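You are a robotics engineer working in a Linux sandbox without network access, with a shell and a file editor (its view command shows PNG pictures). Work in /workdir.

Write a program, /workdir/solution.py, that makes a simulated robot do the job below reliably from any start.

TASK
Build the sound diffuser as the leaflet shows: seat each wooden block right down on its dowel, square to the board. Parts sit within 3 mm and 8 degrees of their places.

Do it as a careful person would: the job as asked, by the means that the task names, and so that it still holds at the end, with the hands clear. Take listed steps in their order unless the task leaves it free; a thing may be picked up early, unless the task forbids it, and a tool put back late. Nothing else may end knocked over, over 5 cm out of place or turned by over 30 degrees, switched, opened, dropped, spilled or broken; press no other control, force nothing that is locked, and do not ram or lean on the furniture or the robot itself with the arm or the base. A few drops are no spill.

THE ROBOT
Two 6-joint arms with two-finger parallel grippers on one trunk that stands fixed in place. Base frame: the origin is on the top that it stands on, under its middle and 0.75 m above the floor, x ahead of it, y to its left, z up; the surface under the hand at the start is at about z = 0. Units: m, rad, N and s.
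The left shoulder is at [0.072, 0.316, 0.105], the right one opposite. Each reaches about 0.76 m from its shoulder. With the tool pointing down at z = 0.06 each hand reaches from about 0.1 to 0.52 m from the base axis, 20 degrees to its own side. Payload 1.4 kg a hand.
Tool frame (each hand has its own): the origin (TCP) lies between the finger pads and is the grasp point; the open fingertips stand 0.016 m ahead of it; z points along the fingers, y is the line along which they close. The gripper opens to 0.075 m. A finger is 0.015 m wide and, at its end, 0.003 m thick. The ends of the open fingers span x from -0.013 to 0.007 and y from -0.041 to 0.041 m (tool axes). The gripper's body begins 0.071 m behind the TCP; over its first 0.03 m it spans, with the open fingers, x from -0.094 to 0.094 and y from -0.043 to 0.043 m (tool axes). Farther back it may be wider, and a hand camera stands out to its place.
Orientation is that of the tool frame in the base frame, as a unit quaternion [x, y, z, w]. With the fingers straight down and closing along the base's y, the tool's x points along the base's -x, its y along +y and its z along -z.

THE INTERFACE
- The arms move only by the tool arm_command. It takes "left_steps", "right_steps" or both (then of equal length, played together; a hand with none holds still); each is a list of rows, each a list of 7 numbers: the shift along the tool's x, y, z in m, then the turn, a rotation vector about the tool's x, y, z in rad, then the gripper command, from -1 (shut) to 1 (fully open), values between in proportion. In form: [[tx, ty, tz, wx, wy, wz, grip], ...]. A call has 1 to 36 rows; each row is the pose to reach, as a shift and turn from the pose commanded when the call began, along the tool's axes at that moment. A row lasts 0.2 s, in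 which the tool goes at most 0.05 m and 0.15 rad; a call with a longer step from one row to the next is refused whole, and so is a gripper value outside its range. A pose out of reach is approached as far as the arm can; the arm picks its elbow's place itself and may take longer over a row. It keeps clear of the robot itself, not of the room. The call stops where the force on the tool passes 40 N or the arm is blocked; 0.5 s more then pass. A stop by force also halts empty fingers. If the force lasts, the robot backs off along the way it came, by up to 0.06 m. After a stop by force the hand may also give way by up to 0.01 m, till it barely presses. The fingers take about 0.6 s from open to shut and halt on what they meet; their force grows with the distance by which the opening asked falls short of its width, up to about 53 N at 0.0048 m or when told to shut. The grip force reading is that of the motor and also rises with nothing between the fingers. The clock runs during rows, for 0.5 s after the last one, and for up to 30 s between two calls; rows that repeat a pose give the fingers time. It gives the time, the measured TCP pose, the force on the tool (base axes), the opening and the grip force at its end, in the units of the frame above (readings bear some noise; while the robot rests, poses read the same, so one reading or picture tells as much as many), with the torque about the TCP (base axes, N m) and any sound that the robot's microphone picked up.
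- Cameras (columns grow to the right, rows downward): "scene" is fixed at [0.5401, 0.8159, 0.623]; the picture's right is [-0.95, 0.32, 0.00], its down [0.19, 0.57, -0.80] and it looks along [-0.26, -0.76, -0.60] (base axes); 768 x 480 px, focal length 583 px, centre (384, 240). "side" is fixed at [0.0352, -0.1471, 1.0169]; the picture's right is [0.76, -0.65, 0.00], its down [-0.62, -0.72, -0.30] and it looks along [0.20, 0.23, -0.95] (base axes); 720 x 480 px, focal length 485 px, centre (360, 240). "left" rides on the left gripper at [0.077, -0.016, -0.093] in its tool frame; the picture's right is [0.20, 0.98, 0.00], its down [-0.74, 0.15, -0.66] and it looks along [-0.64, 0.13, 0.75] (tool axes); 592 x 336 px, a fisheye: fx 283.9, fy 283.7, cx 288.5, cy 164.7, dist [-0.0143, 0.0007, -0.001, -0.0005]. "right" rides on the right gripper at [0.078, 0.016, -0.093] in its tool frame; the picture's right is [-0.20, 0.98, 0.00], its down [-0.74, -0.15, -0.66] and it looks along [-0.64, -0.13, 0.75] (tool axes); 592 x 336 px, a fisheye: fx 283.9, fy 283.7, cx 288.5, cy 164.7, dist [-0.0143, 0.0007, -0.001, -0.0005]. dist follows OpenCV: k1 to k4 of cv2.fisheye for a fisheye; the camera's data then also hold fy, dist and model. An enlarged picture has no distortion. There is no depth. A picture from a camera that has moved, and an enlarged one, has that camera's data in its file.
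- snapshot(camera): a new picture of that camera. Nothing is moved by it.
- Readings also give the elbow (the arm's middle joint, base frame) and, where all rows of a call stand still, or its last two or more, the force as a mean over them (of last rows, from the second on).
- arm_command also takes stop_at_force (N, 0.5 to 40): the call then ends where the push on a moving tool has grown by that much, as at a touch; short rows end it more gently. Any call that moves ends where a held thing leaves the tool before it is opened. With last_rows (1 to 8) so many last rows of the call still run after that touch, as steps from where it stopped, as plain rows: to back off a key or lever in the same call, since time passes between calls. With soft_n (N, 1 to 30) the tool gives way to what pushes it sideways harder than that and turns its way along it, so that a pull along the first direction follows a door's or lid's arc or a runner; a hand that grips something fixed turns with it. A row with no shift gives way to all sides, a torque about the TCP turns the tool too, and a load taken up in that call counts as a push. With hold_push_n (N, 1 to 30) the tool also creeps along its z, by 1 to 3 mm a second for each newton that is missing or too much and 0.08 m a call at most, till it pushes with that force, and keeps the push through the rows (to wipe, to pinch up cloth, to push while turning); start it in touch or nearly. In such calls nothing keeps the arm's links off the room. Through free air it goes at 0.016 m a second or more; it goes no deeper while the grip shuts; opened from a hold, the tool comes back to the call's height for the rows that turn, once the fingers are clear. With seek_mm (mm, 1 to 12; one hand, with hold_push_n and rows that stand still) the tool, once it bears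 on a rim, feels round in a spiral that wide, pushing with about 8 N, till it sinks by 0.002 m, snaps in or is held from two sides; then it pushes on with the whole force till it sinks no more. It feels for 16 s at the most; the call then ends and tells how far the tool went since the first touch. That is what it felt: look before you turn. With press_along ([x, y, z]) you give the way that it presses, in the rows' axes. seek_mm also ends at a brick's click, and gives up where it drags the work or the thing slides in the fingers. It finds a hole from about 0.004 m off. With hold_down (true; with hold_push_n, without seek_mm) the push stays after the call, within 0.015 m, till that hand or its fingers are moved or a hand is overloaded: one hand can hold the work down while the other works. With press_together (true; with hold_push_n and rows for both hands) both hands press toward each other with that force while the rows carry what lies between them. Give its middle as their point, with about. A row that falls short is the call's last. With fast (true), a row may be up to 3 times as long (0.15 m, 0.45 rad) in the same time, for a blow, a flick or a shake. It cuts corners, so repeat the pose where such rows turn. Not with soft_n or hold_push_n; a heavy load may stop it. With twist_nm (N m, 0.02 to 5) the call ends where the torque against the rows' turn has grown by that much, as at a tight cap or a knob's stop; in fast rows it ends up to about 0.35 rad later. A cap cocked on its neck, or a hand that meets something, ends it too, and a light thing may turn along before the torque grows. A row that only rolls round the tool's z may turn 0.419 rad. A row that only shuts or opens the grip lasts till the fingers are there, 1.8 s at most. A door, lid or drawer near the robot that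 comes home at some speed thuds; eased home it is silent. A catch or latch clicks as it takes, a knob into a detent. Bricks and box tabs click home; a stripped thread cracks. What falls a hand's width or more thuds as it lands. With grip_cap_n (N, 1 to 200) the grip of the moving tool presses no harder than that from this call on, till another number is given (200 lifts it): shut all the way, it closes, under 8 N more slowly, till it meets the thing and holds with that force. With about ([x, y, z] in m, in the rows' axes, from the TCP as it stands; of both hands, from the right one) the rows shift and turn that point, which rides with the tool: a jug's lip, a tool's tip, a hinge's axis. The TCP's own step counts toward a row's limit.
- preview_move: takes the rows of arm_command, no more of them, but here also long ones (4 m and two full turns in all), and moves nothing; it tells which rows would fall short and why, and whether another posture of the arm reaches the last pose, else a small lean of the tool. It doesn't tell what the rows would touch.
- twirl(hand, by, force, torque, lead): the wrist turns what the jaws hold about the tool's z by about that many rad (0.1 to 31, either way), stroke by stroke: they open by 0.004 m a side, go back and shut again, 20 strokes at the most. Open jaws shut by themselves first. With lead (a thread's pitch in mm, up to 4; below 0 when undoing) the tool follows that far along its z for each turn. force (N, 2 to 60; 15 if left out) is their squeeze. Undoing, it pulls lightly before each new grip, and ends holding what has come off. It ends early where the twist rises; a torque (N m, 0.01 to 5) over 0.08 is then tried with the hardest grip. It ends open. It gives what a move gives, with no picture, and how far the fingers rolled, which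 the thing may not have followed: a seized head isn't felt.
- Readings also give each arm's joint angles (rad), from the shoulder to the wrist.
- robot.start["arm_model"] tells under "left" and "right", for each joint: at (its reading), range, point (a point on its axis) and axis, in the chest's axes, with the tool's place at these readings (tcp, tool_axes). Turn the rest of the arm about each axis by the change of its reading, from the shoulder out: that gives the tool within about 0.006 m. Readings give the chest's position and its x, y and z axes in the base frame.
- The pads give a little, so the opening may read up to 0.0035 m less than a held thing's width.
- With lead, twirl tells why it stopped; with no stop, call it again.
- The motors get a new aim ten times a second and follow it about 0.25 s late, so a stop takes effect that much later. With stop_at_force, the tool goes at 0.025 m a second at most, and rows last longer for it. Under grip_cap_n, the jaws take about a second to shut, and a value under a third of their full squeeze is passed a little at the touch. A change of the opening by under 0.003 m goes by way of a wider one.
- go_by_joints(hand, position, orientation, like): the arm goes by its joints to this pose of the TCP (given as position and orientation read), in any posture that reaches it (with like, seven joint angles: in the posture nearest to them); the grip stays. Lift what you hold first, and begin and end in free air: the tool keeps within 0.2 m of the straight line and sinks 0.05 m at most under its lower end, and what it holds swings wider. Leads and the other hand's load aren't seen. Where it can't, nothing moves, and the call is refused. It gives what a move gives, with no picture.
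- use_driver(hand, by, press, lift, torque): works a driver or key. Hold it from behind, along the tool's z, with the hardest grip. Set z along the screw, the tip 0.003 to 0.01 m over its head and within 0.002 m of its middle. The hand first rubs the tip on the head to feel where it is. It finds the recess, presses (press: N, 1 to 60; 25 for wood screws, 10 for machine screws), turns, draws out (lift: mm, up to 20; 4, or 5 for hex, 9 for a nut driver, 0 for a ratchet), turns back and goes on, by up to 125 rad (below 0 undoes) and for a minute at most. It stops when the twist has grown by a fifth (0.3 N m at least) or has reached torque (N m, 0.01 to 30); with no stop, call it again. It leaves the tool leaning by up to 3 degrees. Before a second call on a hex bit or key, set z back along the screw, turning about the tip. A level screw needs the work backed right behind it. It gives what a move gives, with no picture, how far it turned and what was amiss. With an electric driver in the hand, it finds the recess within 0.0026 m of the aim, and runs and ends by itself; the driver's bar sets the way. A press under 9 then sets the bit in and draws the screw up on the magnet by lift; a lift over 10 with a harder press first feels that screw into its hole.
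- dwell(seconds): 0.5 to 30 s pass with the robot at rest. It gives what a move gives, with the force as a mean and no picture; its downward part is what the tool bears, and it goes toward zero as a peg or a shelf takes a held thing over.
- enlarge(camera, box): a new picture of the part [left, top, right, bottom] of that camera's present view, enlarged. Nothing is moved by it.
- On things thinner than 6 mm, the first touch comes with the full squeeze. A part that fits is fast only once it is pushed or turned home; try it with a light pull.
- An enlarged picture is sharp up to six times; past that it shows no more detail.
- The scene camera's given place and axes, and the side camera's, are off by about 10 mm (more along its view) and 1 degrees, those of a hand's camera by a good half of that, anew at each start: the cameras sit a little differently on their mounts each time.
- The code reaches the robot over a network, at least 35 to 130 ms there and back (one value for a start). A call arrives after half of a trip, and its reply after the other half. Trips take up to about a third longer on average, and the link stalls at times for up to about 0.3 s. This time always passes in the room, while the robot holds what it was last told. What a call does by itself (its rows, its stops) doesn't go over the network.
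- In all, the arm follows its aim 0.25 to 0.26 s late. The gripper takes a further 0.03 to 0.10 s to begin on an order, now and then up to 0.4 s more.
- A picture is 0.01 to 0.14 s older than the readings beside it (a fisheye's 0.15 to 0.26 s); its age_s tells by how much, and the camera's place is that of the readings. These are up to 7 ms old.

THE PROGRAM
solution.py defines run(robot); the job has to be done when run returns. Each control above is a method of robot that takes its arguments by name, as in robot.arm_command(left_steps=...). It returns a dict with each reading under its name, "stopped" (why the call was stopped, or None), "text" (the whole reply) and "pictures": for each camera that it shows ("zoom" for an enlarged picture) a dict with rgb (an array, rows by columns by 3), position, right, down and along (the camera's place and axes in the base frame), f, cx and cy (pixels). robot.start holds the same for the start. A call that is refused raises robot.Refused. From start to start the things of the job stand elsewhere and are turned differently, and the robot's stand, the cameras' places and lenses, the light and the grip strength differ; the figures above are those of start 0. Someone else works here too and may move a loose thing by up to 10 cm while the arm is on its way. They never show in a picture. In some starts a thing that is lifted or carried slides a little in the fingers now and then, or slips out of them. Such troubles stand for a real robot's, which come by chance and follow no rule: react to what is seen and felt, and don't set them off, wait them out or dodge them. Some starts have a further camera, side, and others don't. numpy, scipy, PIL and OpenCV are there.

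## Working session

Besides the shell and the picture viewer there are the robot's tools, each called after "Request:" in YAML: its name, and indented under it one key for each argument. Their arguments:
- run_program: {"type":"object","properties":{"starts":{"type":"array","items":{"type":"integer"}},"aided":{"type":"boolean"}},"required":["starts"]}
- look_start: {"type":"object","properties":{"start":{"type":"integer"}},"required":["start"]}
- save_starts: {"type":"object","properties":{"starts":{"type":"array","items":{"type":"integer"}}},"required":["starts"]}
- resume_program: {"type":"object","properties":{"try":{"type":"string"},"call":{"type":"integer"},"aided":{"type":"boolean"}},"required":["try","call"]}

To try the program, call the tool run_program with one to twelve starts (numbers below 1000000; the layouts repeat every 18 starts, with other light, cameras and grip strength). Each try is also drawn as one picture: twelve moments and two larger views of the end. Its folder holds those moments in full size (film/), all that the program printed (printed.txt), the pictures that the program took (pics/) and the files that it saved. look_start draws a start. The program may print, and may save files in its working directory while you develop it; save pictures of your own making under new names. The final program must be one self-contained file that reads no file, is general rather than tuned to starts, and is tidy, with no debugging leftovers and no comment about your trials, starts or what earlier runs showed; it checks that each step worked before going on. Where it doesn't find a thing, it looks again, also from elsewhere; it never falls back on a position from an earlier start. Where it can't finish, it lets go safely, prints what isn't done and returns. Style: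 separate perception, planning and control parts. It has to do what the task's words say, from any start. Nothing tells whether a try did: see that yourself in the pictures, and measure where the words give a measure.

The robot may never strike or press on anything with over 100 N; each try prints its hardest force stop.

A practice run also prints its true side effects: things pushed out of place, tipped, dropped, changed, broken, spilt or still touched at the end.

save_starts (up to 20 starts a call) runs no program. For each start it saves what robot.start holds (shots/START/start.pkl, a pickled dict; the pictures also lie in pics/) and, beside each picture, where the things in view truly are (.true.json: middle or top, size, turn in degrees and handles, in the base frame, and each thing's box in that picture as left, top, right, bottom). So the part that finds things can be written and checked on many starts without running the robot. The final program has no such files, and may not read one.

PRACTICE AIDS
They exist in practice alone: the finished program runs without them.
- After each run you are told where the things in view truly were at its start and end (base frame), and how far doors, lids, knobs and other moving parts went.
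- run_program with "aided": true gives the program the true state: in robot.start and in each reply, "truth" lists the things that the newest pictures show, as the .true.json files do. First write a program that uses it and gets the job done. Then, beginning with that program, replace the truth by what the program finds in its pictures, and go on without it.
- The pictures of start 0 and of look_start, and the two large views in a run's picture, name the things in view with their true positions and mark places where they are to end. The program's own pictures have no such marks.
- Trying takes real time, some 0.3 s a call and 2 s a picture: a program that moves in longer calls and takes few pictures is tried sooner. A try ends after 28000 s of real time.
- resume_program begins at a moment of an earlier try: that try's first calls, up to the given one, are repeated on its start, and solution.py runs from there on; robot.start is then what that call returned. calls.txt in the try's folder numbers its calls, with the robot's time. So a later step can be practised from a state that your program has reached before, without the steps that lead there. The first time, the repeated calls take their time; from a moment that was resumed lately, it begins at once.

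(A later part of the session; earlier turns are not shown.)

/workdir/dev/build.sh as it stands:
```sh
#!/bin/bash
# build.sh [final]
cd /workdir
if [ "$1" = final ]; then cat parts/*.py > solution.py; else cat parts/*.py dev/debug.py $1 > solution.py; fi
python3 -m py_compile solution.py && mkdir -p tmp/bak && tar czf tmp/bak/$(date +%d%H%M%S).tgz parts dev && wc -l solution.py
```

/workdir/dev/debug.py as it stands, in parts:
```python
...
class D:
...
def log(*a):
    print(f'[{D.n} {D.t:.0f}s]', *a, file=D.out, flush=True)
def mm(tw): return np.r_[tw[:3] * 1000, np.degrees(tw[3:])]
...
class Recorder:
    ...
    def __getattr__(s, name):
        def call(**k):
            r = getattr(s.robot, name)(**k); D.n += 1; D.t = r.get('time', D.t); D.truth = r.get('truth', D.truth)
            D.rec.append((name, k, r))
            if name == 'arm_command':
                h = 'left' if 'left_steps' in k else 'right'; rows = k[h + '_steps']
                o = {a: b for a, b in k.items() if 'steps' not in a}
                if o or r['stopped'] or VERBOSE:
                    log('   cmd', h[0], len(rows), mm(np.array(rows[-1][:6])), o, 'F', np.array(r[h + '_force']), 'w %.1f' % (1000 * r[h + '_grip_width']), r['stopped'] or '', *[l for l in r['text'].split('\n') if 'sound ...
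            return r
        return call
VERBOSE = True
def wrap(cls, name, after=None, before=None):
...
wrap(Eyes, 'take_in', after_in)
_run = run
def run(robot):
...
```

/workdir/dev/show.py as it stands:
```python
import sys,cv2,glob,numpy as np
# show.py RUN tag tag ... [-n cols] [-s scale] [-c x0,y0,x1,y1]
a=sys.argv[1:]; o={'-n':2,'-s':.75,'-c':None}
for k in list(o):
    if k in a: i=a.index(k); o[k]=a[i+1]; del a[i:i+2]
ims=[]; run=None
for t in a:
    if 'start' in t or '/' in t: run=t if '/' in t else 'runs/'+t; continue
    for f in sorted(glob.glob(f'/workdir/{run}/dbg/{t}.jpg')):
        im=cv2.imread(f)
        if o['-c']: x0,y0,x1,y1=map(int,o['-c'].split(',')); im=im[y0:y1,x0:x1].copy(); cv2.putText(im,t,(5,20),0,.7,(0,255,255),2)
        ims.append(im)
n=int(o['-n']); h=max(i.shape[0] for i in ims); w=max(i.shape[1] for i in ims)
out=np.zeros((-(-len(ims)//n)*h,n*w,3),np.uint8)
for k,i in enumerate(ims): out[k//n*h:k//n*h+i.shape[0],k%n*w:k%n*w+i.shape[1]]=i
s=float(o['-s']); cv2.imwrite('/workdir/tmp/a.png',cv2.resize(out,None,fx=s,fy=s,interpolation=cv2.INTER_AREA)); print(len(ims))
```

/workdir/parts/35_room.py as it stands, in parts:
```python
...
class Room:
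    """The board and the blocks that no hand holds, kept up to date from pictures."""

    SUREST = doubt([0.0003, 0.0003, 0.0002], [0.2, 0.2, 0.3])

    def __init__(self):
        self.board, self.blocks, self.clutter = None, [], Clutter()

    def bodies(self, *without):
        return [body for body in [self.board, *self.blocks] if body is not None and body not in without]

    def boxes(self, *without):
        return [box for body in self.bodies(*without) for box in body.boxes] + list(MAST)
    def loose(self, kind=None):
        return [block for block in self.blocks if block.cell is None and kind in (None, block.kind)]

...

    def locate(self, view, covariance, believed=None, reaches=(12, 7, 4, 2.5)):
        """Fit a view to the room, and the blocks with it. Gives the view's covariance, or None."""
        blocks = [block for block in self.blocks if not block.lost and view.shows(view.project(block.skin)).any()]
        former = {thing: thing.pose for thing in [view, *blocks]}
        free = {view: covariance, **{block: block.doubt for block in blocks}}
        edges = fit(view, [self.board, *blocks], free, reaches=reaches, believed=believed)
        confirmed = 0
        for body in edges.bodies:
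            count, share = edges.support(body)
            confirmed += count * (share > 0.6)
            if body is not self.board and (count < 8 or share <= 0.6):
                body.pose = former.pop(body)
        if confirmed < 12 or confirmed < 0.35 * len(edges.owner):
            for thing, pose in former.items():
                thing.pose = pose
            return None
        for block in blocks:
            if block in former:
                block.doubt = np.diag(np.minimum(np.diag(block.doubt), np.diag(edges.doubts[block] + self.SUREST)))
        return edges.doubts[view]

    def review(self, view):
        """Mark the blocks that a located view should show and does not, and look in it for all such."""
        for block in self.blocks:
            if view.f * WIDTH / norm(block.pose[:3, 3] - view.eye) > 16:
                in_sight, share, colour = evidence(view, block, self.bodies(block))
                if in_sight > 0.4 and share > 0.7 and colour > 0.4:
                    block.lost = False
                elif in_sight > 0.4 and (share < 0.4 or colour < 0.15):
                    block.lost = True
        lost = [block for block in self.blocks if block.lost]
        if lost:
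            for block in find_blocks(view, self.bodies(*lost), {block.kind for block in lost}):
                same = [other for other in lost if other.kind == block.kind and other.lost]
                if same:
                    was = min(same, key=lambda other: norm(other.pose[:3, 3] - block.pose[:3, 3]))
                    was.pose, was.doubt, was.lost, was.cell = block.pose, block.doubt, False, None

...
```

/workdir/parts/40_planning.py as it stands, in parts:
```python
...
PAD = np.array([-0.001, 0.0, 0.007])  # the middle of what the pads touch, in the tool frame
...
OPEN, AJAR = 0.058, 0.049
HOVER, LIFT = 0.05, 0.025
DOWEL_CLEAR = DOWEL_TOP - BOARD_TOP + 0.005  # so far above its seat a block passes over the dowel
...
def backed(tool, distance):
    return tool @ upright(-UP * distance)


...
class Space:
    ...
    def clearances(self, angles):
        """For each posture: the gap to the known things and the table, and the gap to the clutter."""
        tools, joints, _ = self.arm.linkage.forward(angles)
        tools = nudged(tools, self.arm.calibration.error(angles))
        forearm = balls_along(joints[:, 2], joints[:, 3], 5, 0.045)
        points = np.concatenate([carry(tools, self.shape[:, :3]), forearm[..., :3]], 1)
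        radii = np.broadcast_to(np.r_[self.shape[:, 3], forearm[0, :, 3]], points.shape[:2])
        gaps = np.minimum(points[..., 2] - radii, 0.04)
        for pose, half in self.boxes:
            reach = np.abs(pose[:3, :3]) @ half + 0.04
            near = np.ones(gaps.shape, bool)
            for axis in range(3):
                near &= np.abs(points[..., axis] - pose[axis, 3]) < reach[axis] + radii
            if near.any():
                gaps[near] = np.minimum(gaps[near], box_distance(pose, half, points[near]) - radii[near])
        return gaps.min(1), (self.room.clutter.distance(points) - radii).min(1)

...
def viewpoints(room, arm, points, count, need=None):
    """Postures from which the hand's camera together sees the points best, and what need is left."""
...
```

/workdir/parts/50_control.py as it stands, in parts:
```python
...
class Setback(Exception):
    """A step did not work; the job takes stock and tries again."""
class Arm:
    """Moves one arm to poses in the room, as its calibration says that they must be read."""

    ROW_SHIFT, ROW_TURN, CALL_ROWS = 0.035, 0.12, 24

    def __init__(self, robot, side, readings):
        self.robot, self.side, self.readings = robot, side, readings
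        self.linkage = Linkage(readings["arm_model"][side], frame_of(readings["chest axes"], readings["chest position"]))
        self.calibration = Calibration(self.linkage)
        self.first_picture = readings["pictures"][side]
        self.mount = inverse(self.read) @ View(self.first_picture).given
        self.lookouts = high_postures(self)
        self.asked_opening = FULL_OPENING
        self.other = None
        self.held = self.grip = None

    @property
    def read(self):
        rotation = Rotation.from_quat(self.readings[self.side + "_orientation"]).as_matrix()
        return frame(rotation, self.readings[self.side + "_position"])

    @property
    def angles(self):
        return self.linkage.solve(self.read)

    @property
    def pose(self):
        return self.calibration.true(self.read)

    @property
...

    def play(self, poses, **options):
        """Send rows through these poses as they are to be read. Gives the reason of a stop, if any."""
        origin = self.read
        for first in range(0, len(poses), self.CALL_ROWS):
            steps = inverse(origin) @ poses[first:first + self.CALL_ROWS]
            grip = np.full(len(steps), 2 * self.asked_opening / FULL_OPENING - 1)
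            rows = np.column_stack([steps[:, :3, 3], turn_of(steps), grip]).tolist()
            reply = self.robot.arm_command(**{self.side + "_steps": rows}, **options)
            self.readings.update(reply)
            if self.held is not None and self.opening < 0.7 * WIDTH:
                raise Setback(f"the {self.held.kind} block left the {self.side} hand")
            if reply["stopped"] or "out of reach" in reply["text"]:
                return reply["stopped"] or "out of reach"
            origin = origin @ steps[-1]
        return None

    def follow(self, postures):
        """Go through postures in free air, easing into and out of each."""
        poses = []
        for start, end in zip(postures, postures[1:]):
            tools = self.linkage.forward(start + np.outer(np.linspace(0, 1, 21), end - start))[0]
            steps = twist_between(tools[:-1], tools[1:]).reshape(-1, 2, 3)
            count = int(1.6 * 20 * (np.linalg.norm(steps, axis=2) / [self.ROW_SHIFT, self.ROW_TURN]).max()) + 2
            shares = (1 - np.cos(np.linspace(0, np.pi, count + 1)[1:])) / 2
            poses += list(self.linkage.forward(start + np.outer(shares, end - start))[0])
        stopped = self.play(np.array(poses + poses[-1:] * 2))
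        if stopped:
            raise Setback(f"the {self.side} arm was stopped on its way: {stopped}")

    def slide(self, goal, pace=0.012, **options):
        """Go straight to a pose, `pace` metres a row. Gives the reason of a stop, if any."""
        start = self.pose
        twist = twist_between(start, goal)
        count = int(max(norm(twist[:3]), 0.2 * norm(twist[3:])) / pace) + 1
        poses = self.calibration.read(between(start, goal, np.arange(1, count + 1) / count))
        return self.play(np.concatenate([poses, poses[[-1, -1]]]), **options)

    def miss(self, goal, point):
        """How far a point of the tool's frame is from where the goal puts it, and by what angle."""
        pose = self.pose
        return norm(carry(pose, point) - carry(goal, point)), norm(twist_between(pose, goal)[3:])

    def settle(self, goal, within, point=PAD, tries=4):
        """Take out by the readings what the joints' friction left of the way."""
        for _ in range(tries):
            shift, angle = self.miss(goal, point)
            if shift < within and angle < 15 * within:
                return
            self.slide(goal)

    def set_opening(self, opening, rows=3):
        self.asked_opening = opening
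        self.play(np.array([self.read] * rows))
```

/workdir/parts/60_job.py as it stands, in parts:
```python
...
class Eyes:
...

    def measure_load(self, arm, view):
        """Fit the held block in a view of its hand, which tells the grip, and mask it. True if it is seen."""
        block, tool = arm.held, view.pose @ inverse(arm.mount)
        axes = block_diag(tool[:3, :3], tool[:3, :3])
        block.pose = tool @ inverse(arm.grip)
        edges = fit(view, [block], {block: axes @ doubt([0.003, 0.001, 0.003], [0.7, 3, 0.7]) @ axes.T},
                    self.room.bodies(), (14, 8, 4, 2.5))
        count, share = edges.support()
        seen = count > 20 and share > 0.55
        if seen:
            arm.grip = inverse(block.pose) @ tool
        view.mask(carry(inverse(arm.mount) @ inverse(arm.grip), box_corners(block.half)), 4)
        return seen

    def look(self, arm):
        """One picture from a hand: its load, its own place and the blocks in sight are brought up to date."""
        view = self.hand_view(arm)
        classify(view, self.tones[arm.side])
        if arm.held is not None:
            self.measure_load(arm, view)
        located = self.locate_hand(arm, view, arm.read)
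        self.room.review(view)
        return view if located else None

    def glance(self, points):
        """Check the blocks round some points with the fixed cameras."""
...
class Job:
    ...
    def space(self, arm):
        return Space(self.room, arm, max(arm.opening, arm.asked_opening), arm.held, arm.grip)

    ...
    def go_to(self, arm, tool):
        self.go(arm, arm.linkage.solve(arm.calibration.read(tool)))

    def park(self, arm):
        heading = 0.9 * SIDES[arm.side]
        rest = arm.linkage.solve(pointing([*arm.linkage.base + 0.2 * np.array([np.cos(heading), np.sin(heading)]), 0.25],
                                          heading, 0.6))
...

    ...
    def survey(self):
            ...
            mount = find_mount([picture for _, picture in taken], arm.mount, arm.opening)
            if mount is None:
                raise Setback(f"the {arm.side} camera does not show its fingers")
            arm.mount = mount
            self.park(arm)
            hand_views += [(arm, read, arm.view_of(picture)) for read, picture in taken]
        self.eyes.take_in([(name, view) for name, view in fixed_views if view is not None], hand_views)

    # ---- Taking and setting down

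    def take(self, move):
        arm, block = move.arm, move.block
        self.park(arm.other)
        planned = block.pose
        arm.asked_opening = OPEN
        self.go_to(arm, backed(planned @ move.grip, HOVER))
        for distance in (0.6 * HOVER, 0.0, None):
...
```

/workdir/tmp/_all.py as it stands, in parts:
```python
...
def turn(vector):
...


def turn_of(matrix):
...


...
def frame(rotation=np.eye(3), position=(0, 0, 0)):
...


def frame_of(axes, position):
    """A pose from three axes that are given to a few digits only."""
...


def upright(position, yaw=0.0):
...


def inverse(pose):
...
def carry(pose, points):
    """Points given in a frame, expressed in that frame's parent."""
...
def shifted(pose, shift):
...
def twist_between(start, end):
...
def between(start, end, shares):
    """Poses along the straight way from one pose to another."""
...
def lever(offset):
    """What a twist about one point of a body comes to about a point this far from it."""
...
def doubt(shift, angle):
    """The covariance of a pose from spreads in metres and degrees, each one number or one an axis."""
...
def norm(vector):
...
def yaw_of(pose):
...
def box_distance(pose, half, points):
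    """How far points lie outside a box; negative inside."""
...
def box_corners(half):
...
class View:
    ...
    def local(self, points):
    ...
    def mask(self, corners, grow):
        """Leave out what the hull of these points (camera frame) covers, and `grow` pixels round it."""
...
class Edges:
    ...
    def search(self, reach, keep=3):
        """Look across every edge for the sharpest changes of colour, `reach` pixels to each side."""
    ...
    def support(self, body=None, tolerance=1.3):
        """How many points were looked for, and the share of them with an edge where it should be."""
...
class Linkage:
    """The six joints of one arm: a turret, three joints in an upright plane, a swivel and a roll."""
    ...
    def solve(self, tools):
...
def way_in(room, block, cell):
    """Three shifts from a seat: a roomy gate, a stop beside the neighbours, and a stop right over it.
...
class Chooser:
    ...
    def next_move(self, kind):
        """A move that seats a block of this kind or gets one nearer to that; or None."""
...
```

View /workdir/tmp/a.png

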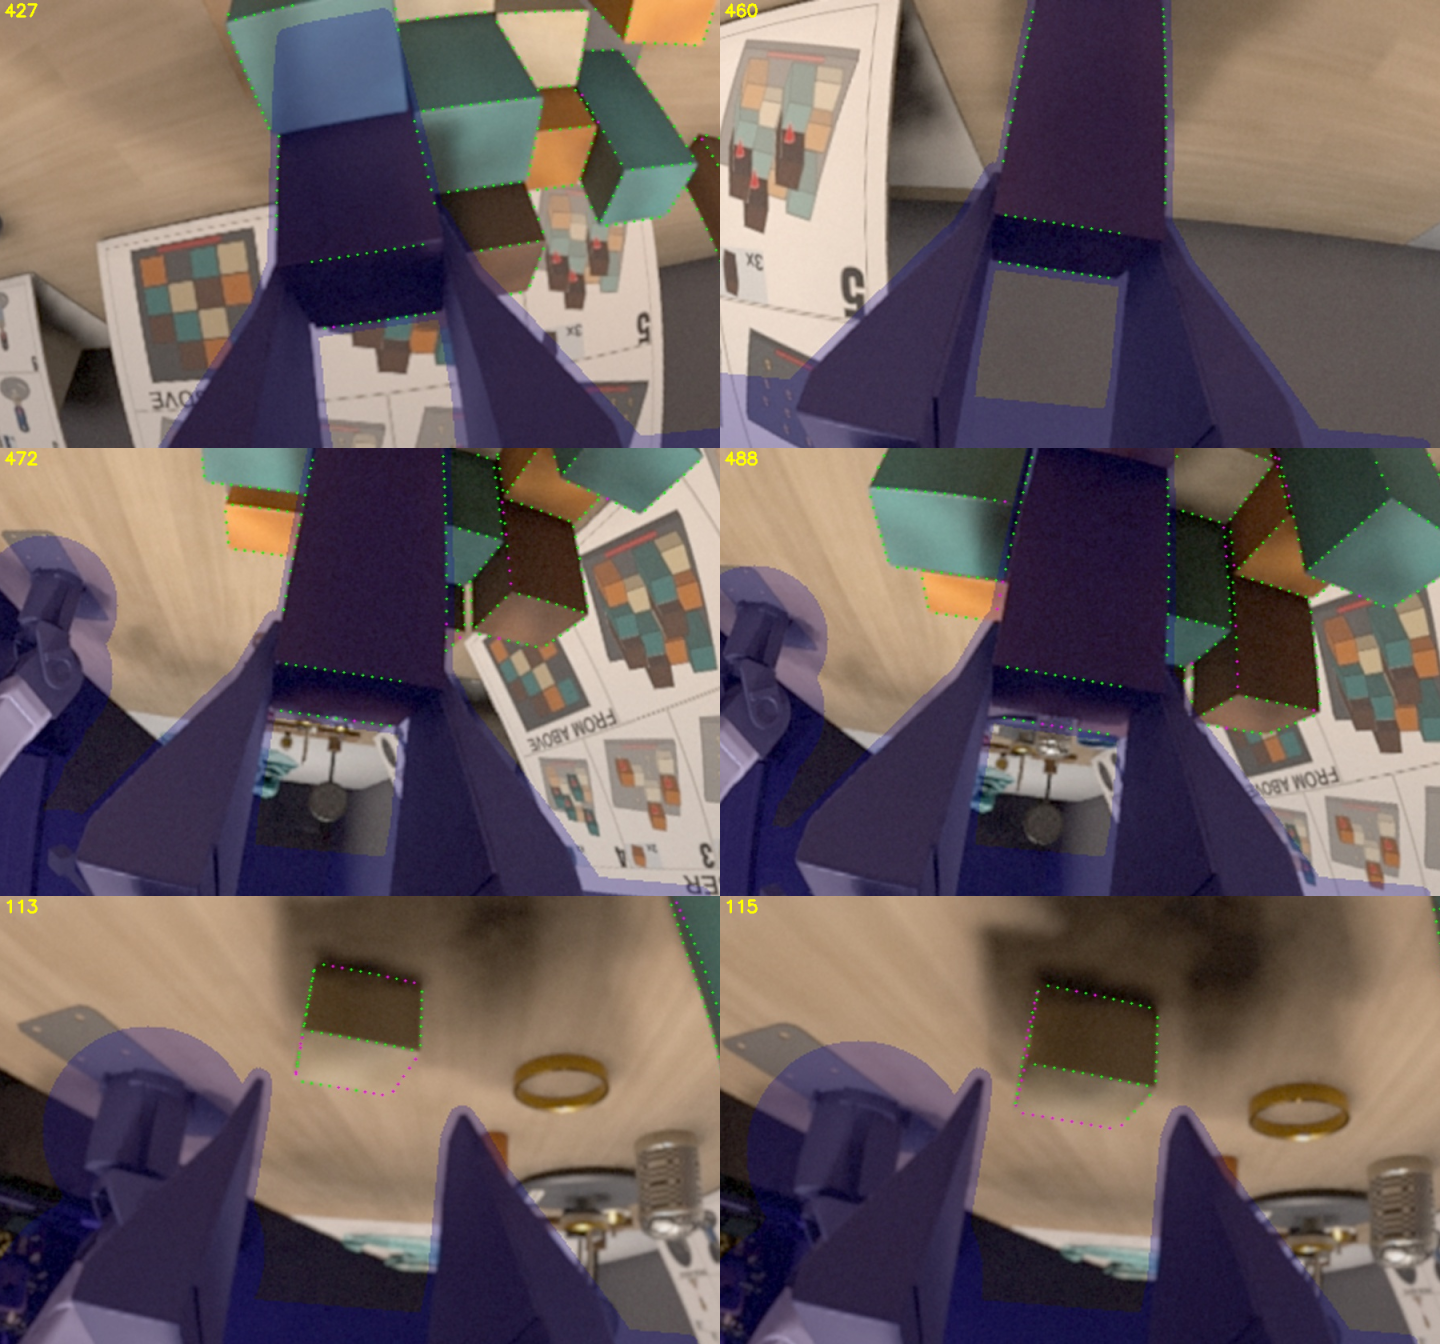

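```bash
cd /workdir && cat > tmp/fine.py <<'E'
import sys; sys.path.insert(0,'dev')
from lib import *
s,rec=pickle.load(open('runs/007_start19/rec.pkl','rb'))
rd=dict(s); P=lambda r,h: frame(Rotation.from_quat(r[h+'_orientation']).as_matrix(),r[h+'_position'])
np.set_printoptions(precision=2)
for i,(n,k,r) in enumerate(rec):
    if n=='arm_command':
        h='left' if 'left_steps' in k else 'right'; row=np.array(k[h+'_steps'][-1]); A=P(rd,h); G=A@frame(turn(row[3:6]),row[:3]); B=P(r,h)
        if 64<=i<=81 or 465<=i<=479:
            L=Linkage(s['arm_model'][h],frame_of(s['chest axes'],s['chest position']))
            print(i+1,'ask',np.degrees(L.solve(G)-L.solve(A)),'got',np.degrees(L.solve(B)-L.solve(A)),'miss mm',twist_between(G,B)[:3]*1000)
    rd.update(r)
print(rec[472][2]['text'])
print(rec[80][2]['text'][:200]); print(rec[81][2].keys())
E
python3 tmp/fine.py; python3 dev/show.py 007_start19 's046_0[1467]' 's046_0[89]' 's046_1[0134]' clutter -n 4 -s 0.42
```

```text
66 ask [ 0.16 -0.26  0.6  -0.71  0.07  0.12] got [ 0.33 -0.23  0.82 -1.01  0.41  0.24] miss mm [-0.13 -0.42 -1.17]
67 ask [-0.17 -0.03 -0.22  0.3  -0.35 -0.12] got [-0.13  0.18 -0.79  0.5  -0.04 -0.03] miss mm [ 1.47 -0.62  1.13]
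68 ask [-0.04 -0.21  0.57 -0.21 -0.31 -0.09] got [-0.12  0.04  0.32  0.05 -0.61 -0.25] miss mm [-0.13 -0.12 -0.77]
69 ask [ 0.08 -0.25  0.25 -0.26  0.3   0.16] got [ 0.11 -0.49  0.54 -0.53  0.33 -0.04] miss mm [ 0.07 -0.12  0.53]
71 ask [-0.05  0.31 -0.38  0.36  0.03  0.15] got [-0.02 -0.1   0.44 -0.23  0.02  0.13] miss mm [-0.83  0.42 -0.66]
72 ask [-0.03  0.41 -0.83  0.6   0.01  0.02] got [-0.06  0.77 -1.68  1.22  0.17  0.29] miss mm [ 0.97 -0.08  1.14]
73 ask [ 0.03 -0.36  0.85 -0.62 -0.16 -0.27] got [-0.12  0.11  0.21  0.11 -0.53 -0.51] miss mm [-0.13  0.42 -0.76]
74 ask [ 0.15 -0.47  0.64 -0.73  0.37  0.24] got [ 0.13 -0.34  0.62 -0.67  0.25  0.14] miss mm [-0.23  0.02 -0.96]
76 ask [ 0.01 -0.16 -0.03 -0.03  0.14  0.13] got [ 0.18 -0.53  0.49 -0.51  0.41  0.51] miss mm [-0.67 -0.31  0.43]
77 ask [-0.17  0.37 -0.52  0.49 -0.27 -0.38] got [-0.13  0.26 -0.64  0.46 -0.1  -0.62] miss mm [ 0.83 -0.31  1.43]
78 ask [-0.04  0.11  0.12  0.02 -0.17  0.24] got [-0.12  0.03  0.41 -0.07 -0.34  0.05] miss mm [-0.37  0.69 -0.77]
79 ask [ 0.08  0.08 -0.28  0.09  0.16  0.19] got [ 0.06  0.06 -0.3   0.08  0.07  0.48] miss mm [-0.17 -0.11  0.23]
81 ask [ 0.02  0.65  4.9  -5.49  0.04 -0.25] got [-0.06  0.18  4.77 -5.15  0.04 -0.3 ] miss mm [0.26 0.73 3.96]
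466 ask [ 1.8  -1.65  5.59 -5.    0.65  2.24] got [ 1.86 -1.77  5.74 -4.55  0.44  2.06] miss mm [-2.43  0.83 -0.51]
468 ask [ 0.92 -0.04  0.05 -0.88  0.69  0.92] got [ 1.02 -0.22  0.15 -1.14  0.84  1.34] miss mm [-0.18 -0.49  0.99]
469 ask [-0.1   0.18 -0.1   0.26 -0.15 -0.42] got [-0.2  -0.05  0.08  0.09 -0.28 -0.41] miss mm [0.12 0.41 0.99]
470 ask [ 0.11  0.24 -0.17  0.17  0.13 -0.01] got [ 0.18  0.33 -0.3   0.15  0.23  0.17] miss mm [ 0.12 -0.59  0.09]
471 ask [-0.08 -0.09  0.13  0.03 -0.1  -0.18] got [-0.23 -0.08  0.09  0.08 -0.11 -0.22] miss mm [0.72 0.81 0.09]
473 ask [ 0.13 -1.28 10.86 -9.7   0.03  0.01] got [-0.01 -1.39  9.31 -8.3  -0.87  0.04] miss mm [-1.16 -1.08  8.31]
474 ask [ 0.14  0.1   1.55 -1.4   0.9  -0.03] got [ 0.38  0.57  0.75 -0.9   1.07 -0.07] miss mm [ 0.14 -1.78  0.61]
475 ask [-0.24 -0.47  0.8  -0.5  -0.17  0.04] got [-0.27 -0.6   1.36 -1.2  -0.04  0.18] miss mm [ 0.74  0.02 -1.39]
476 ask [ 0.03  0.13 -0.55  0.7  -0.13 -0.14] got [-0.12 -0.06 -0.14  0.24 -0.31 -0.13] miss mm [ 0.44  0.32 -0.29]
477 ask [ 0.14  0.2  -0.41  0.45  0.18 -0.01] got [ 0.07  0.18 -0.76  0.67  0.03  0.04] miss mm [ 0.34 -0.18  1.91]
479 ask [-0.67 -0.91  2.35 -2.6  -1.77  0.01] got [-0.61 -0.9   2.72 -2.3  -1.29  0.  ] miss mm [-1.23  2.32 -3.02]
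480 ask [-0.06 -0.   -0.37 -0.3  -0.48  0.01] got [-0.03 -0.13 -0.08 -0.48 -0.27 -0.22] miss mm [ 0.07  0.62 -0.72]
time: 756.8
left_position: [0.348, -0.0057, 0.1576]
left_orientation: [0.689, 0.651, -0.203, 0.246]
left_force: [-3.9, 2.5, -2.6]
left_torque: [-0.04, -0.01, -0.02]
left_grip_width: 0.0394
left_grip_force: 50.5
left_joint angles: [0.714, 0.234, 0.0, 1.497, 0.918, 1.129, -0.801]
left_elbow: [0.121, 0.247, 0.362]
right_position: [0.1828, -0.4563, 0.2499]
right_orientation: [0.418, 0.86, -0.125, 0.265]
right_force: [0.8, 0.5, 0.2]
right_torque: [0.01, -0.03, 0.03]
right_grip_width: 0.0494
right_grip_force: 0.2
right_joint angles: [-0.913, -0.515, 0.0, 1.744, 1.318, 1.56, -0.005]
right_elbow: [-0.0071, -0.2132, 0.3348]
left joints allow a turn about the tool's z of: [1.222, -2.967]
chest position: [0.0001, 0.0001, 0.105]
chest axes: [[1.0, 0.0, 0.0], [0.0, 1.0, 0.0], [0.0, 0.0, 1.0]]
stopped in row 12 (left hand): the force on the tool changed by as much as was asked; the commanded pose now lies on the row's line, as far along as the tool got
time: 196.5
left_position: [0.3909, -0.0086, 0.0517]
left_orientation: [0.711, 0.68, -0.107, 0.144]
left_force: [-1.4, 0.6, 6.8]
left_mean force: [-1.14, 0.36, 7.92]
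left_torque: [0.16, 0.15, -0.01]
l
dict_keys(['stopped', 'text', 'taken', 'truth', 'pictures'])
11
```

View /workdir/tmp/a.png

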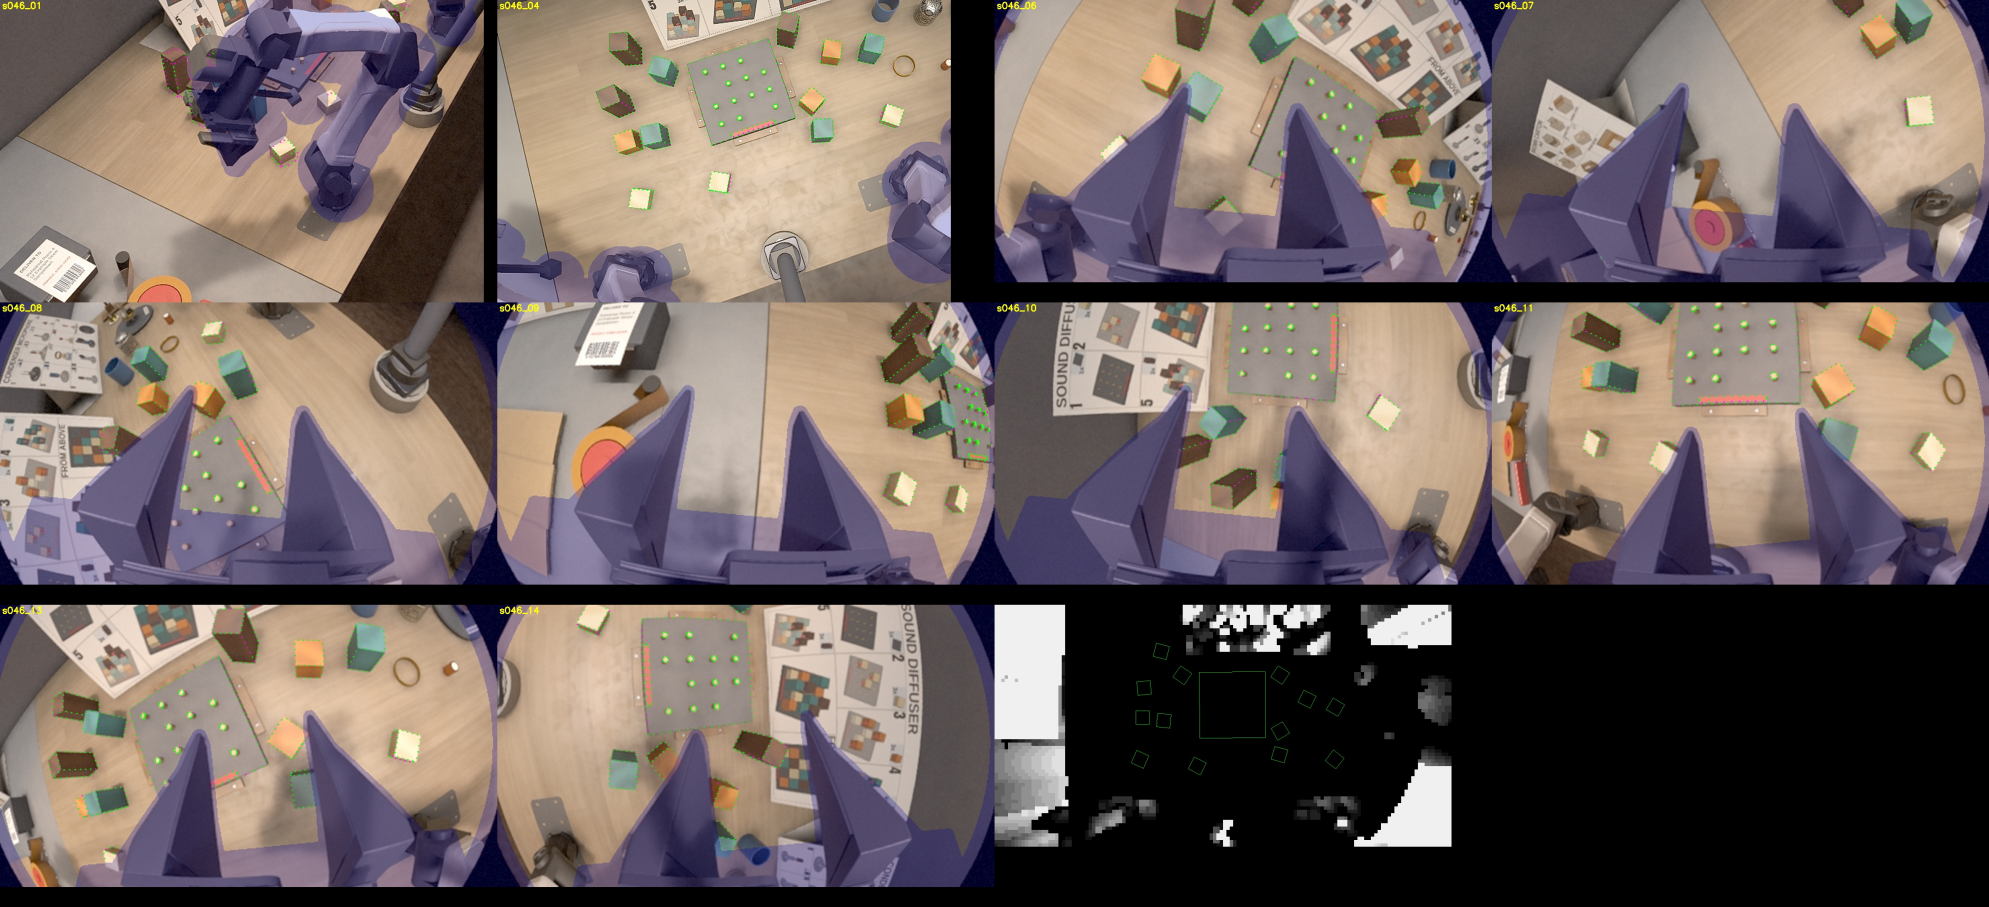

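```bash
cd /workdir && cat > tmp/exp1.py <<'E'

def run(robot):
    rd = dict(robot.start)
    def P(): return frame(Rotation.from_quat(rd['left_orientation']).as_matrix(), rd['left_position'])
    A = P()
    def go(G, n, **k):
        S = inverse(P()) @ between(P(), G, np.r_[np.arange(1, n + 1) / n, 1, 1])
        r = robot.arm_command(left_steps=np.column_stack([S[:, :3, 3], turn_of(S), -np.ones(len(S))]).tolist(), **k); rd.update(r)
        return r
    for off in ([0, 1.5], [0, 2.5], [2.5, 0], [-2.5, 0], [0, -3.5], [3.5, 0], [0, 5], [-5, 0]):
        G = shifted(A, np.r_[off, 0] / 1000)
        go(G, 3); go(G, 1); p0 = (P() - A)[:3, 3] * 1000
        r = go(shifted(G, -UP * .026), 13, stop_at_force=15)
        print(off, p0, '->', mm(twist_between(A, P())), 'F', r['left_force'], (r['stopped'] or '')[:18])
        go(shifted(P(), UP * (A[2, 3] - P()[2, 3])), 8)
    robot.snapshot(camera='left')
E
dev/build.sh tmp/exp1.py
```

```text
1823 solution.py
```

Request:
resume_program:
  try: "007_start19"
  call: 79

```text
start 19: the program ran to its end; ended at 257 s after 33 calls; force stops 0; side effects: df short is still touched; picture: runs/008_start19/film.png
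truly, at the start (base frame, m): short wooden block middle [0.208, -0.322, 0.015], turned -128.0 degrees; short wooden block middle [0.209, 0.255, 0.015], turned -115.0 degrees; short wooden block middle [0.189, 0.085, 0.015], turned -117.0 degrees; medium wooden block middle [0.293, -0.161, 0.028], turned -59.0 degrees; medium wooden block middle [0.333, 0.246, 0.028], turned 90.0 degrees; medium wooden block middle [0.387, -0.241, 0.028], turned -116.0 degrees; long wooden block middle [0.223, -0.159, 0.04], turned -105.0 degrees; long wooden block middle [0.458, 0.128, 0.04], turned -124.0 degrees; long wooden block middle [0.363, -0.325, 0.04], turned -31.0 degrees; long wooden block middle [0.324, 0.184, 0.04], turned -95.0 degrees; longest wooden block middle [0.529, 0.191, 0.053], turned -103.0 degrees; longest wooden block middle [0.421, 0.242, 0.053], turned -85.0 degrees; longest wooden block middle [0.458, -0.161, 0.053], turned -34.0 degrees; body sleeve middle [0.45, -0.395, 0.032], turned -90.0 degrees; trim ring middle [0.31, -0.395, 0.005], turned -90.0 degrees; head grille middle [0.41, -0.485, 0.035], turned -90.0 degrees
truly, at the end (base frame, m): short wooden block middle [0.208, -0.322, 0.015], turned -128.0 degrees; short wooden block middle [0.387, 0.0, 0.052], turned -90.0 degrees; short wooden block middle [0.189, 0.085, 0.015], turned -117.0 degrees; medium wooden block middle [0.293, -0.161, 0.028], turned -59.0 degrees; medium wooden block middle [0.333, 0.246, 0.028], turned 90.0 degrees; medium wooden block middle [0.387, -0.241, 0.028], turned -116.0 degrees; long wooden block middle [0.223, -0.159, 0.04], turned -105.0 degrees; long wooden block middle [0.458, 0.128, 0.04], turned -124.0 degrees; long wooden block middle [0.363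, -0.325, 0.04], turned -31.0 degrees; long wooden block middle [0.324, 0.184, 0.04], turned -95.0 degrees; longest wooden block middle [0.529, 0.191, 0.053], turned -103.0 degrees; longest wooden block middle [0.421, 0.242, 0.053], turned -85.0 degrees; longest wooden block middle [0.458, -0.161, 0.053], turned -34.0 degrees; diffuser back board middle [0.37, -0.02, 0.017], turned -90.0 degrees; diffuser leaflet middle [0.613, -0.093, 0.133], turned -90.0 degrees; transformer can middle [0.28, -0.485, 0.015], turned -90.0 degrees
[0, 1.5] [ 0.3  2.2 -0.1] -> [ -0.1   0.4 -21.8  -0.2  -0.   -0.2] F [-0.9, 0.7, 5.5] 
[0, 2.5] [0.  3.  0.8] -> [-1.5  4.1 -5.7 -0.1 -0.2  0.3] F [-5.5, 4.4, 1.8] stopped in row 9 (
[2.5, 0] [2.4 0.3 0.6] -> [ 1.9 -0.1 -4.9 -0.1 -0.1  0.1] F [-5.1, 4.2, 0.1] stopped in row 8 (
[-2.5, 0] [-2.3 -1.1  1.6] -> [ -1.5  -0.3 -21.6  -0.1  -0.9   0.2] F [-4.2, 2.6, 4.9] 
[0, -3.5] [-1.2 -2.8 -0.9] -> [ -1.2  -1.4 -22.    0.2   0.    0.2] F [1.7, -2.9, 9.0] 
[3.5, 0] [ 3.2 -0.8  0.2] -> [ 1.9 -0.7 -5.3 -0.7 -0.2 -0.3] F [-2.3, 2.5, 0.2] stopped in row 8 (
[0, 5] [0.1 5.6 0.8] -> [-1.3  6.5 -5.3 -0.1 -0.   0.2] F [-4.2, 3.4, -0.1] stopped in row 9 (
[-5, 0] [-4.9 -0.6  0. ] -> [-5.3  1.1 -5.4  0.1  0.1  0.3] F [-6.6, 5.0, -1.3] stopped in row 9 (
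```

```bash
cd /workdir && python3 - <<'E'
import re
def sub(p,a,b,cnt=1):
    s=open(p).read(); assert a in s,(p,a); open(p,'w').write(s.replace(a,b,cnt))
def cut(p,a,b,new):
    s=open(p).read(); i=s.index(a); j=s.index(b,i) if b else len(s); open(p,'w').write(s[:i]+new+s[j:])
p='parts/50_control.py'
cut(p,'    def play(','    def follow(','''    def play(self, poses, **options):
        """Send rows through these poses as they are to be read. Gives the reason of a stop, if any."""
        self.aim = self.read
        for some in np.array_split(poses, -(-len(poses) // self.CALL_ROWS)):
            steps = inverse(self.aim) @ some
            grip = np.full(len(steps), 2 * self.asked_opening / FULL_OPENING - 1)
            rows = np.column_stack([steps[:, :3, 3], turn_of(steps), grip]).tolist()
            reply = self.robot.arm_command(**{self.side + "_steps": rows}, **options)
            self.readings.update(reply)
            stopped = reply["stopped"] or ("out of reach" if "out of reach" in reply["text"] else None)
            self.aim = self.read if stopped else some[-1]
            if self.held is not None and not self.grips:
                raise Setback(f"the {self.held.kind} block left the {self.side} hand")
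            if stopped:
                return stopped
        return None

''')
cut(p,'    def miss(',None,'''    def miss(self, goal, point):
        """How far a point of the tool's frame is from where the goal puts it, height counting less
        and every degree of the tool's turn as half a millimetre."""
        pose = self.pose
        shift = (carry(pose, point) - carry(goal, point)) * [1, 1, 0.4]
        return max(norm(shift), 0.03 * norm(twist_between(pose, goal)[3:]))

    def settle(self, goal, within, point=PAD):
        """Take out by the readings what the joints' friction left of the way."""
        for _ in range(5):
            miss = self.miss(goal, point)
            if miss < within:
                return
            self.slide(between(self.pose, goal, [0.75 if miss < 0.002 else 1.0])[0])

    def relax(self):
        """Take back what was commanded beyond the thing that the tool bears on."""
        self.play(np.array([self.read @ inverse(self.aim) @ self.read]))

    def set_opening(self, opening):
        self.asked_opening = opening
        self.play(np.array([self.read] * 3))
''')
sub(p,'0.035, 0.12, 24','0.035, 0.12, 26')
sub(p,'''        self.held = self.grip = None
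''','''        self.aim = self.read
        self.held = self.grip = self.first_grip = None
''')
sub(p,'''    @property
    def blank(''','''    @property
    def grips(self):
        return abs(self.opening - WIDTH) < 0.004

    @property
    def blank(''')
p='parts/35_room.py'
sub(p,'''    SUREST = doubt([0.0003, 0.0003, 0.0002], [0.2, 0.2, 0.3])
''','''    SUREST = doubt([0.0005, 0.0005, 0.0002], [0.2, 0.2, 0.6])
''')
sub(p,'''                if in_sight > 0.4 and share > 0.7 and colour > 0.4:
                    block.lost = False
                elif in_sight > 0.4 and (share < 0.4 or colour < 0.15):
''','''                if in_sight > 0.4 and share > 0.7 and colour > 0.4:
                    block.lost = False
                elif in_sight > 0.4 and share < (0.55 if colour < 0.15 else 0.35):
''')
sub(p,'''    def locate(self''','''    def vague_distance(self, points):
        """How far points are from the clutter, and from where a lost block may now be."""
        distances = [box_distance(upright(block.pose[:3, 3] * [1, 1, 0]), np.array([0.12, 0.12, block.length]), points)
                     for block in self.blocks if block.lost]
        return np.min([self.clutter.distance(points)] + distances, axis=0)

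    def locate(self''')
sub('parts/40_planning.py','self.room.clutter.distance(points)','self.room.vague_distance(points)')
p='parts/60_job.py'
cut(p,'    def measure_load(','    def look(','''    def fit_load(self, arm, view, spread, reaches):
        """The grip as a view of the hand shows it, and the share of the block's edges that bear it out."""
        block, tool = arm.held, view.pose @ inverse(arm.mount)
        block.pose = tool @ inverse(arm.first_grip)
        to_block = lever(block.pose[:3, 3] - carry(tool, PAD)) @ block_diag(tool[:3, :3], tool[:3, :3])
        edges = fit(view, [block], {block: to_block @ spread @ to_block.T}, self.room.bodies(), reaches)
        count, share = edges.support()
        return inverse(block.pose) @ tool, share * (count > 15)

    def measure_load(self, arm, view):
        """Bring the grip up to date, seeing whether the block has slid in the fingers, and mask the block."""
        grip, share = self.fit_load(arm, view, doubt([0.0004, 0.0008, 0.0004], [0.5, 0.25, 0.5]), (4, 2.5))
        if share < 0.85:
            tries = [self.fit_load(arm, view, doubt([size, 0.0008, size], [0.5, 1000 * size, 0.5]), reaches)
                     for size, reaches in ((0.003, (8, 4, 2.5)), (0.01, (30, 20, 12, 7, 4, 2.5)))]
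            slid, better = max(tries, key=lambda result: result[1])
            if better > max(share + 0.15, 0.65):
                arm.first_grip, grip, share = slid, slid, better
        if share > 0.5:
            arm.grip = grip
        arm.held.pose = view.pose @ inverse(arm.mount) @ inverse(arm.grip)
        view.mask(view.local(carry(arm.held.pose, box_corners(arm.held.half))), 4)
        return share > 0.5

''')
cut(p,'    # ---- Taking and setting down',None,'''    def search(self):
        """Look for the lost blocks: with the fixed cameras, then from above with each hand."""
        ring = np.array([[x, y, 0.02] for x in np.arange(-0.12, 0.13, 0.04) for y in np.arange(-0.12, 0.13, 0.04)])
        for block in self.room.blocks:
            points = block.pose[:3, 3] * [1, 1, 0] + ring
            if block.lost:
                self.eyes.glance(points)
            for arm in sorted(self.arms, key=lambda arm: norm(arm.linkage.base - block.pose[:2, 3])):
                for posture in viewpoints(self.room, arm, points, 3)[0] if block.lost else []:
                    if block.lost:
                        self.park(arm.other)
                        self.go(arm, posture)
                        self.eyes.look(arm)

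    # ---- Taking and setting down

    def take(self, move):
        arm, block = move.arm, move.block
        planned = block.pose
        self.park(arm.other)
        arm.asked_opening = OPEN
        self.go_to(arm, backed(planned @ move.grip, HOVER))
        for distance in (0.55 * HOVER, 0.0, None):
            block.doubt = doubt([0.003, 0.003, 1e-5], [1e-3, 1e-3, 4])
            self.eyes.look(arm)
            twist = twist_between(planned, block.pose)
            if block.lost or norm(twist[:3]) > 0.012 or norm(twist[3:]) > 0.15:
                raise Setback(f"the {block.kind} block is not where it was")
            if distance is not None and arm.slide(backed(block.pose @ move.grip, distance), stop_at_force=15):
                self.chooser.barred.add(move.key)
                raise Setback(f"the {arm.side} hand met something beside the {block.kind} block")
        arm.settle(block.pose @ move.grip, 0.0012)
        arm.set_opening(0.0)
        if not arm.grips:
            raise Setback(f"the {arm.side} hand did not get the {block.kind} block")
        self.room.blocks.remove(block)
        arm.held, arm.grip = block, inverse(block.pose) @ arm.pose
        arm.first_grip = arm.grip = shifted(arm.grip, -arm.grip[:3, 1] * (arm.grip[:3, 1] @ arm.grip[:3, 3]))
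        self.eyes.look(arm)
        arm.first_grip = arm.grip
        arm.slide(shifted(arm.pose, UP * LIFT))

    def line_up(self, arm, pose):
        """Bring the held block's foot to where it is in this pose, until a picture shows it there."""
        foot = -UP * arm.held.length / 2
        for _ in range(3):
            arm.settle(pose @ arm.grip, 0.0007, carry(inverse(arm.grip), foot))
            self.eyes.look(arm)
            if arm.miss(pose @ arm.grip, carry(inverse(arm.grip), foot)) < 0.0009:
                return

    def lower(self, arm, pose, pace):
        """Lower the held block to a pose, or till it meets something. Gives how far above it that leaves it."""
        arm.slide(pose @ arm.grip, pace, stop_at_force=15)
        return (arm.pose @ inverse(arm.grip))[2, 3] - pose[2, 3]

    def seat(self, move):
        arm, goal = move.arm, move.goal
        gate, beside, over = way_in(self.room, move.block, move.cell)
        self.go_to(arm, shifted(goal, gate) @ arm.grip)
        self.eyes.look(arm)
        arm.settle(shifted(goal, gate) @ arm.grip, 0.003)
        if self.lower(arm, shifted(goal, beside), 0.005) > 0.006:
            raise Setback(f"the {move.block.kind} block met something on its way in")
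        for trial in (0, 0), (0, 0), (1, 0), (-1, 0), (0, 1), (0, -1):
            aside = 0.0015 * np.array([*trial, 0])
            self.line_up(arm, shifted(goal, over + aside))
            if over[2] > DOWEL_CLEAR + 0.001:
                if self.lower(arm, shifted(goal, UP * DOWEL_CLEAR + aside), 0.004) > over[2] - DOWEL_CLEAR - 0.008:
                    continue
                over = UP * DOWEL_CLEAR
                self.line_up(arm, shifted(goal, over + aside))
            left = self.lower(arm, shifted(goal, aside - UP * 0.004), 0.002) - 0.004
            if 0.0015 < left < 0.011:
                left = self.lower(arm, shifted(goal, -UP * 0.005), 0.002) - 0.005
            if left < 0.0015:
                return self.let_go(arm, move.cell)
        raise Setback(f"the {move.block.kind} block does not go onto its dowel")

    def put_down(self, move):
        arm, goal = move.arm, move.goal
        self.go_to(arm, shifted(goal, UP * LIFT) @ arm.grip)
        self.eyes.look(arm)
        arm.slide(shifted(goal, UP * 0.005) @ arm.grip)
        arm.settle(shifted(goal, UP * 0.004) @ arm.grip, 0.0015)
        self.lower(arm, shifted(goal, -UP * 0.002), 0.002)
        self.let_go(arm)

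    def let_go(self, arm, cell=None):
        arm.relax()
        block = arm.held
        block.pose, block.cell = arm.pose @ inverse(arm.grip), cell
        if cell is None:
            block.pose, block.doubt = upright([*block.foot[:2], block.length / 2], yaw_of(block.pose)), STANDING
        else:
            square = yaw_of(block.pose) - yaw_of(self.room.board.pose)
            block.pose = self.room.board.seat(cell, block.length) @ upright(np.zeros(3), square)
            block.doubt = doubt([0.0005, 0.0005, 0.001], [0.3, 0.3, 2])
        arm.held = None
        self.room.blocks.append(block)
        arm.set_opening(AJAR)
        arm.slide(backed(arm.pose, 0.7 * HOVER))
        self.eyes.look(arm)

    # ---- The whole

    def recover(self):
        """Get the hands clear and empty after a setback."""
        for arm in self.arms:
            block = arm.held
            if block is not None and not arm.grips:
                arm.held = None
                block.pose = upright([*(arm.pose @ inverse(arm.grip))[:2, 3], block.length / 2])
                block.lost, block.doubt = True, STANDING
                self.room.blocks.append(block)
            if arm.held is None:
                if arm.asked_opening < AJAR:
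                    arm.set_opening(AJAR)
                if self.space(arm).clearances(arm.angles[None])[0][0] < 0.012:
                    arm.slide(backed(arm.pose, 0.7 * HOVER))
            else:
                raise Setback("cannot put back yet")

    def build(self):
        for _ in range(40):
            kind = next((kind for kind in LENGTHS if self.room.loose(kind)), None)
            if kind is None:
                return
            try:
                self.search()
                move = self.chooser.next_move(kind)
                if move is None:
                    print("no move")
                    return
                self.take(move)
                (self.put_down if move.cell is None else self.seat)(move)
            except Setback as setback:
                print(setback)
                self.recover()


def run(robot):
    job = Job(robot)
    job.survey()
    job.build()
    for arm in job.arms:
        job.park(arm)
''')
p='dev/debug.py'
sub(p,'VERBOSE = True','VERBOSE = False')
sub(p,"_run = run",'''def print(*a, **k):
    if 'file' in k: return __import__('builtins').print(*a, **k)
    log('!!!', *a); __import__('builtins').print(D.n, *a)
def watch():
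    for t in D.truth or []:
        if 'centre' not in t: continue
        key = t['name']; c = np.array(t['centre']); known = D.places.setdefault(key, [])
        held = [a for a in D.job.arms if a.held is not None and norm(a.pose[:3, 3] - c) < .1] if D.job else []
        if not held and all(norm(c - k) > .003 for k in known):
            known.append(c); log('   truth', key, c * 1000, 'yaw', t.get('yaw'), 'tilt', t.get('tilt'))
D.places = {}
_run = run''')
sub(p,"            D.rec.append((name, k, r))\n","            D.rec.append((name, k, r)); watch()\n")
E
dev/build.sh
```

```text
1901 solution.py
```

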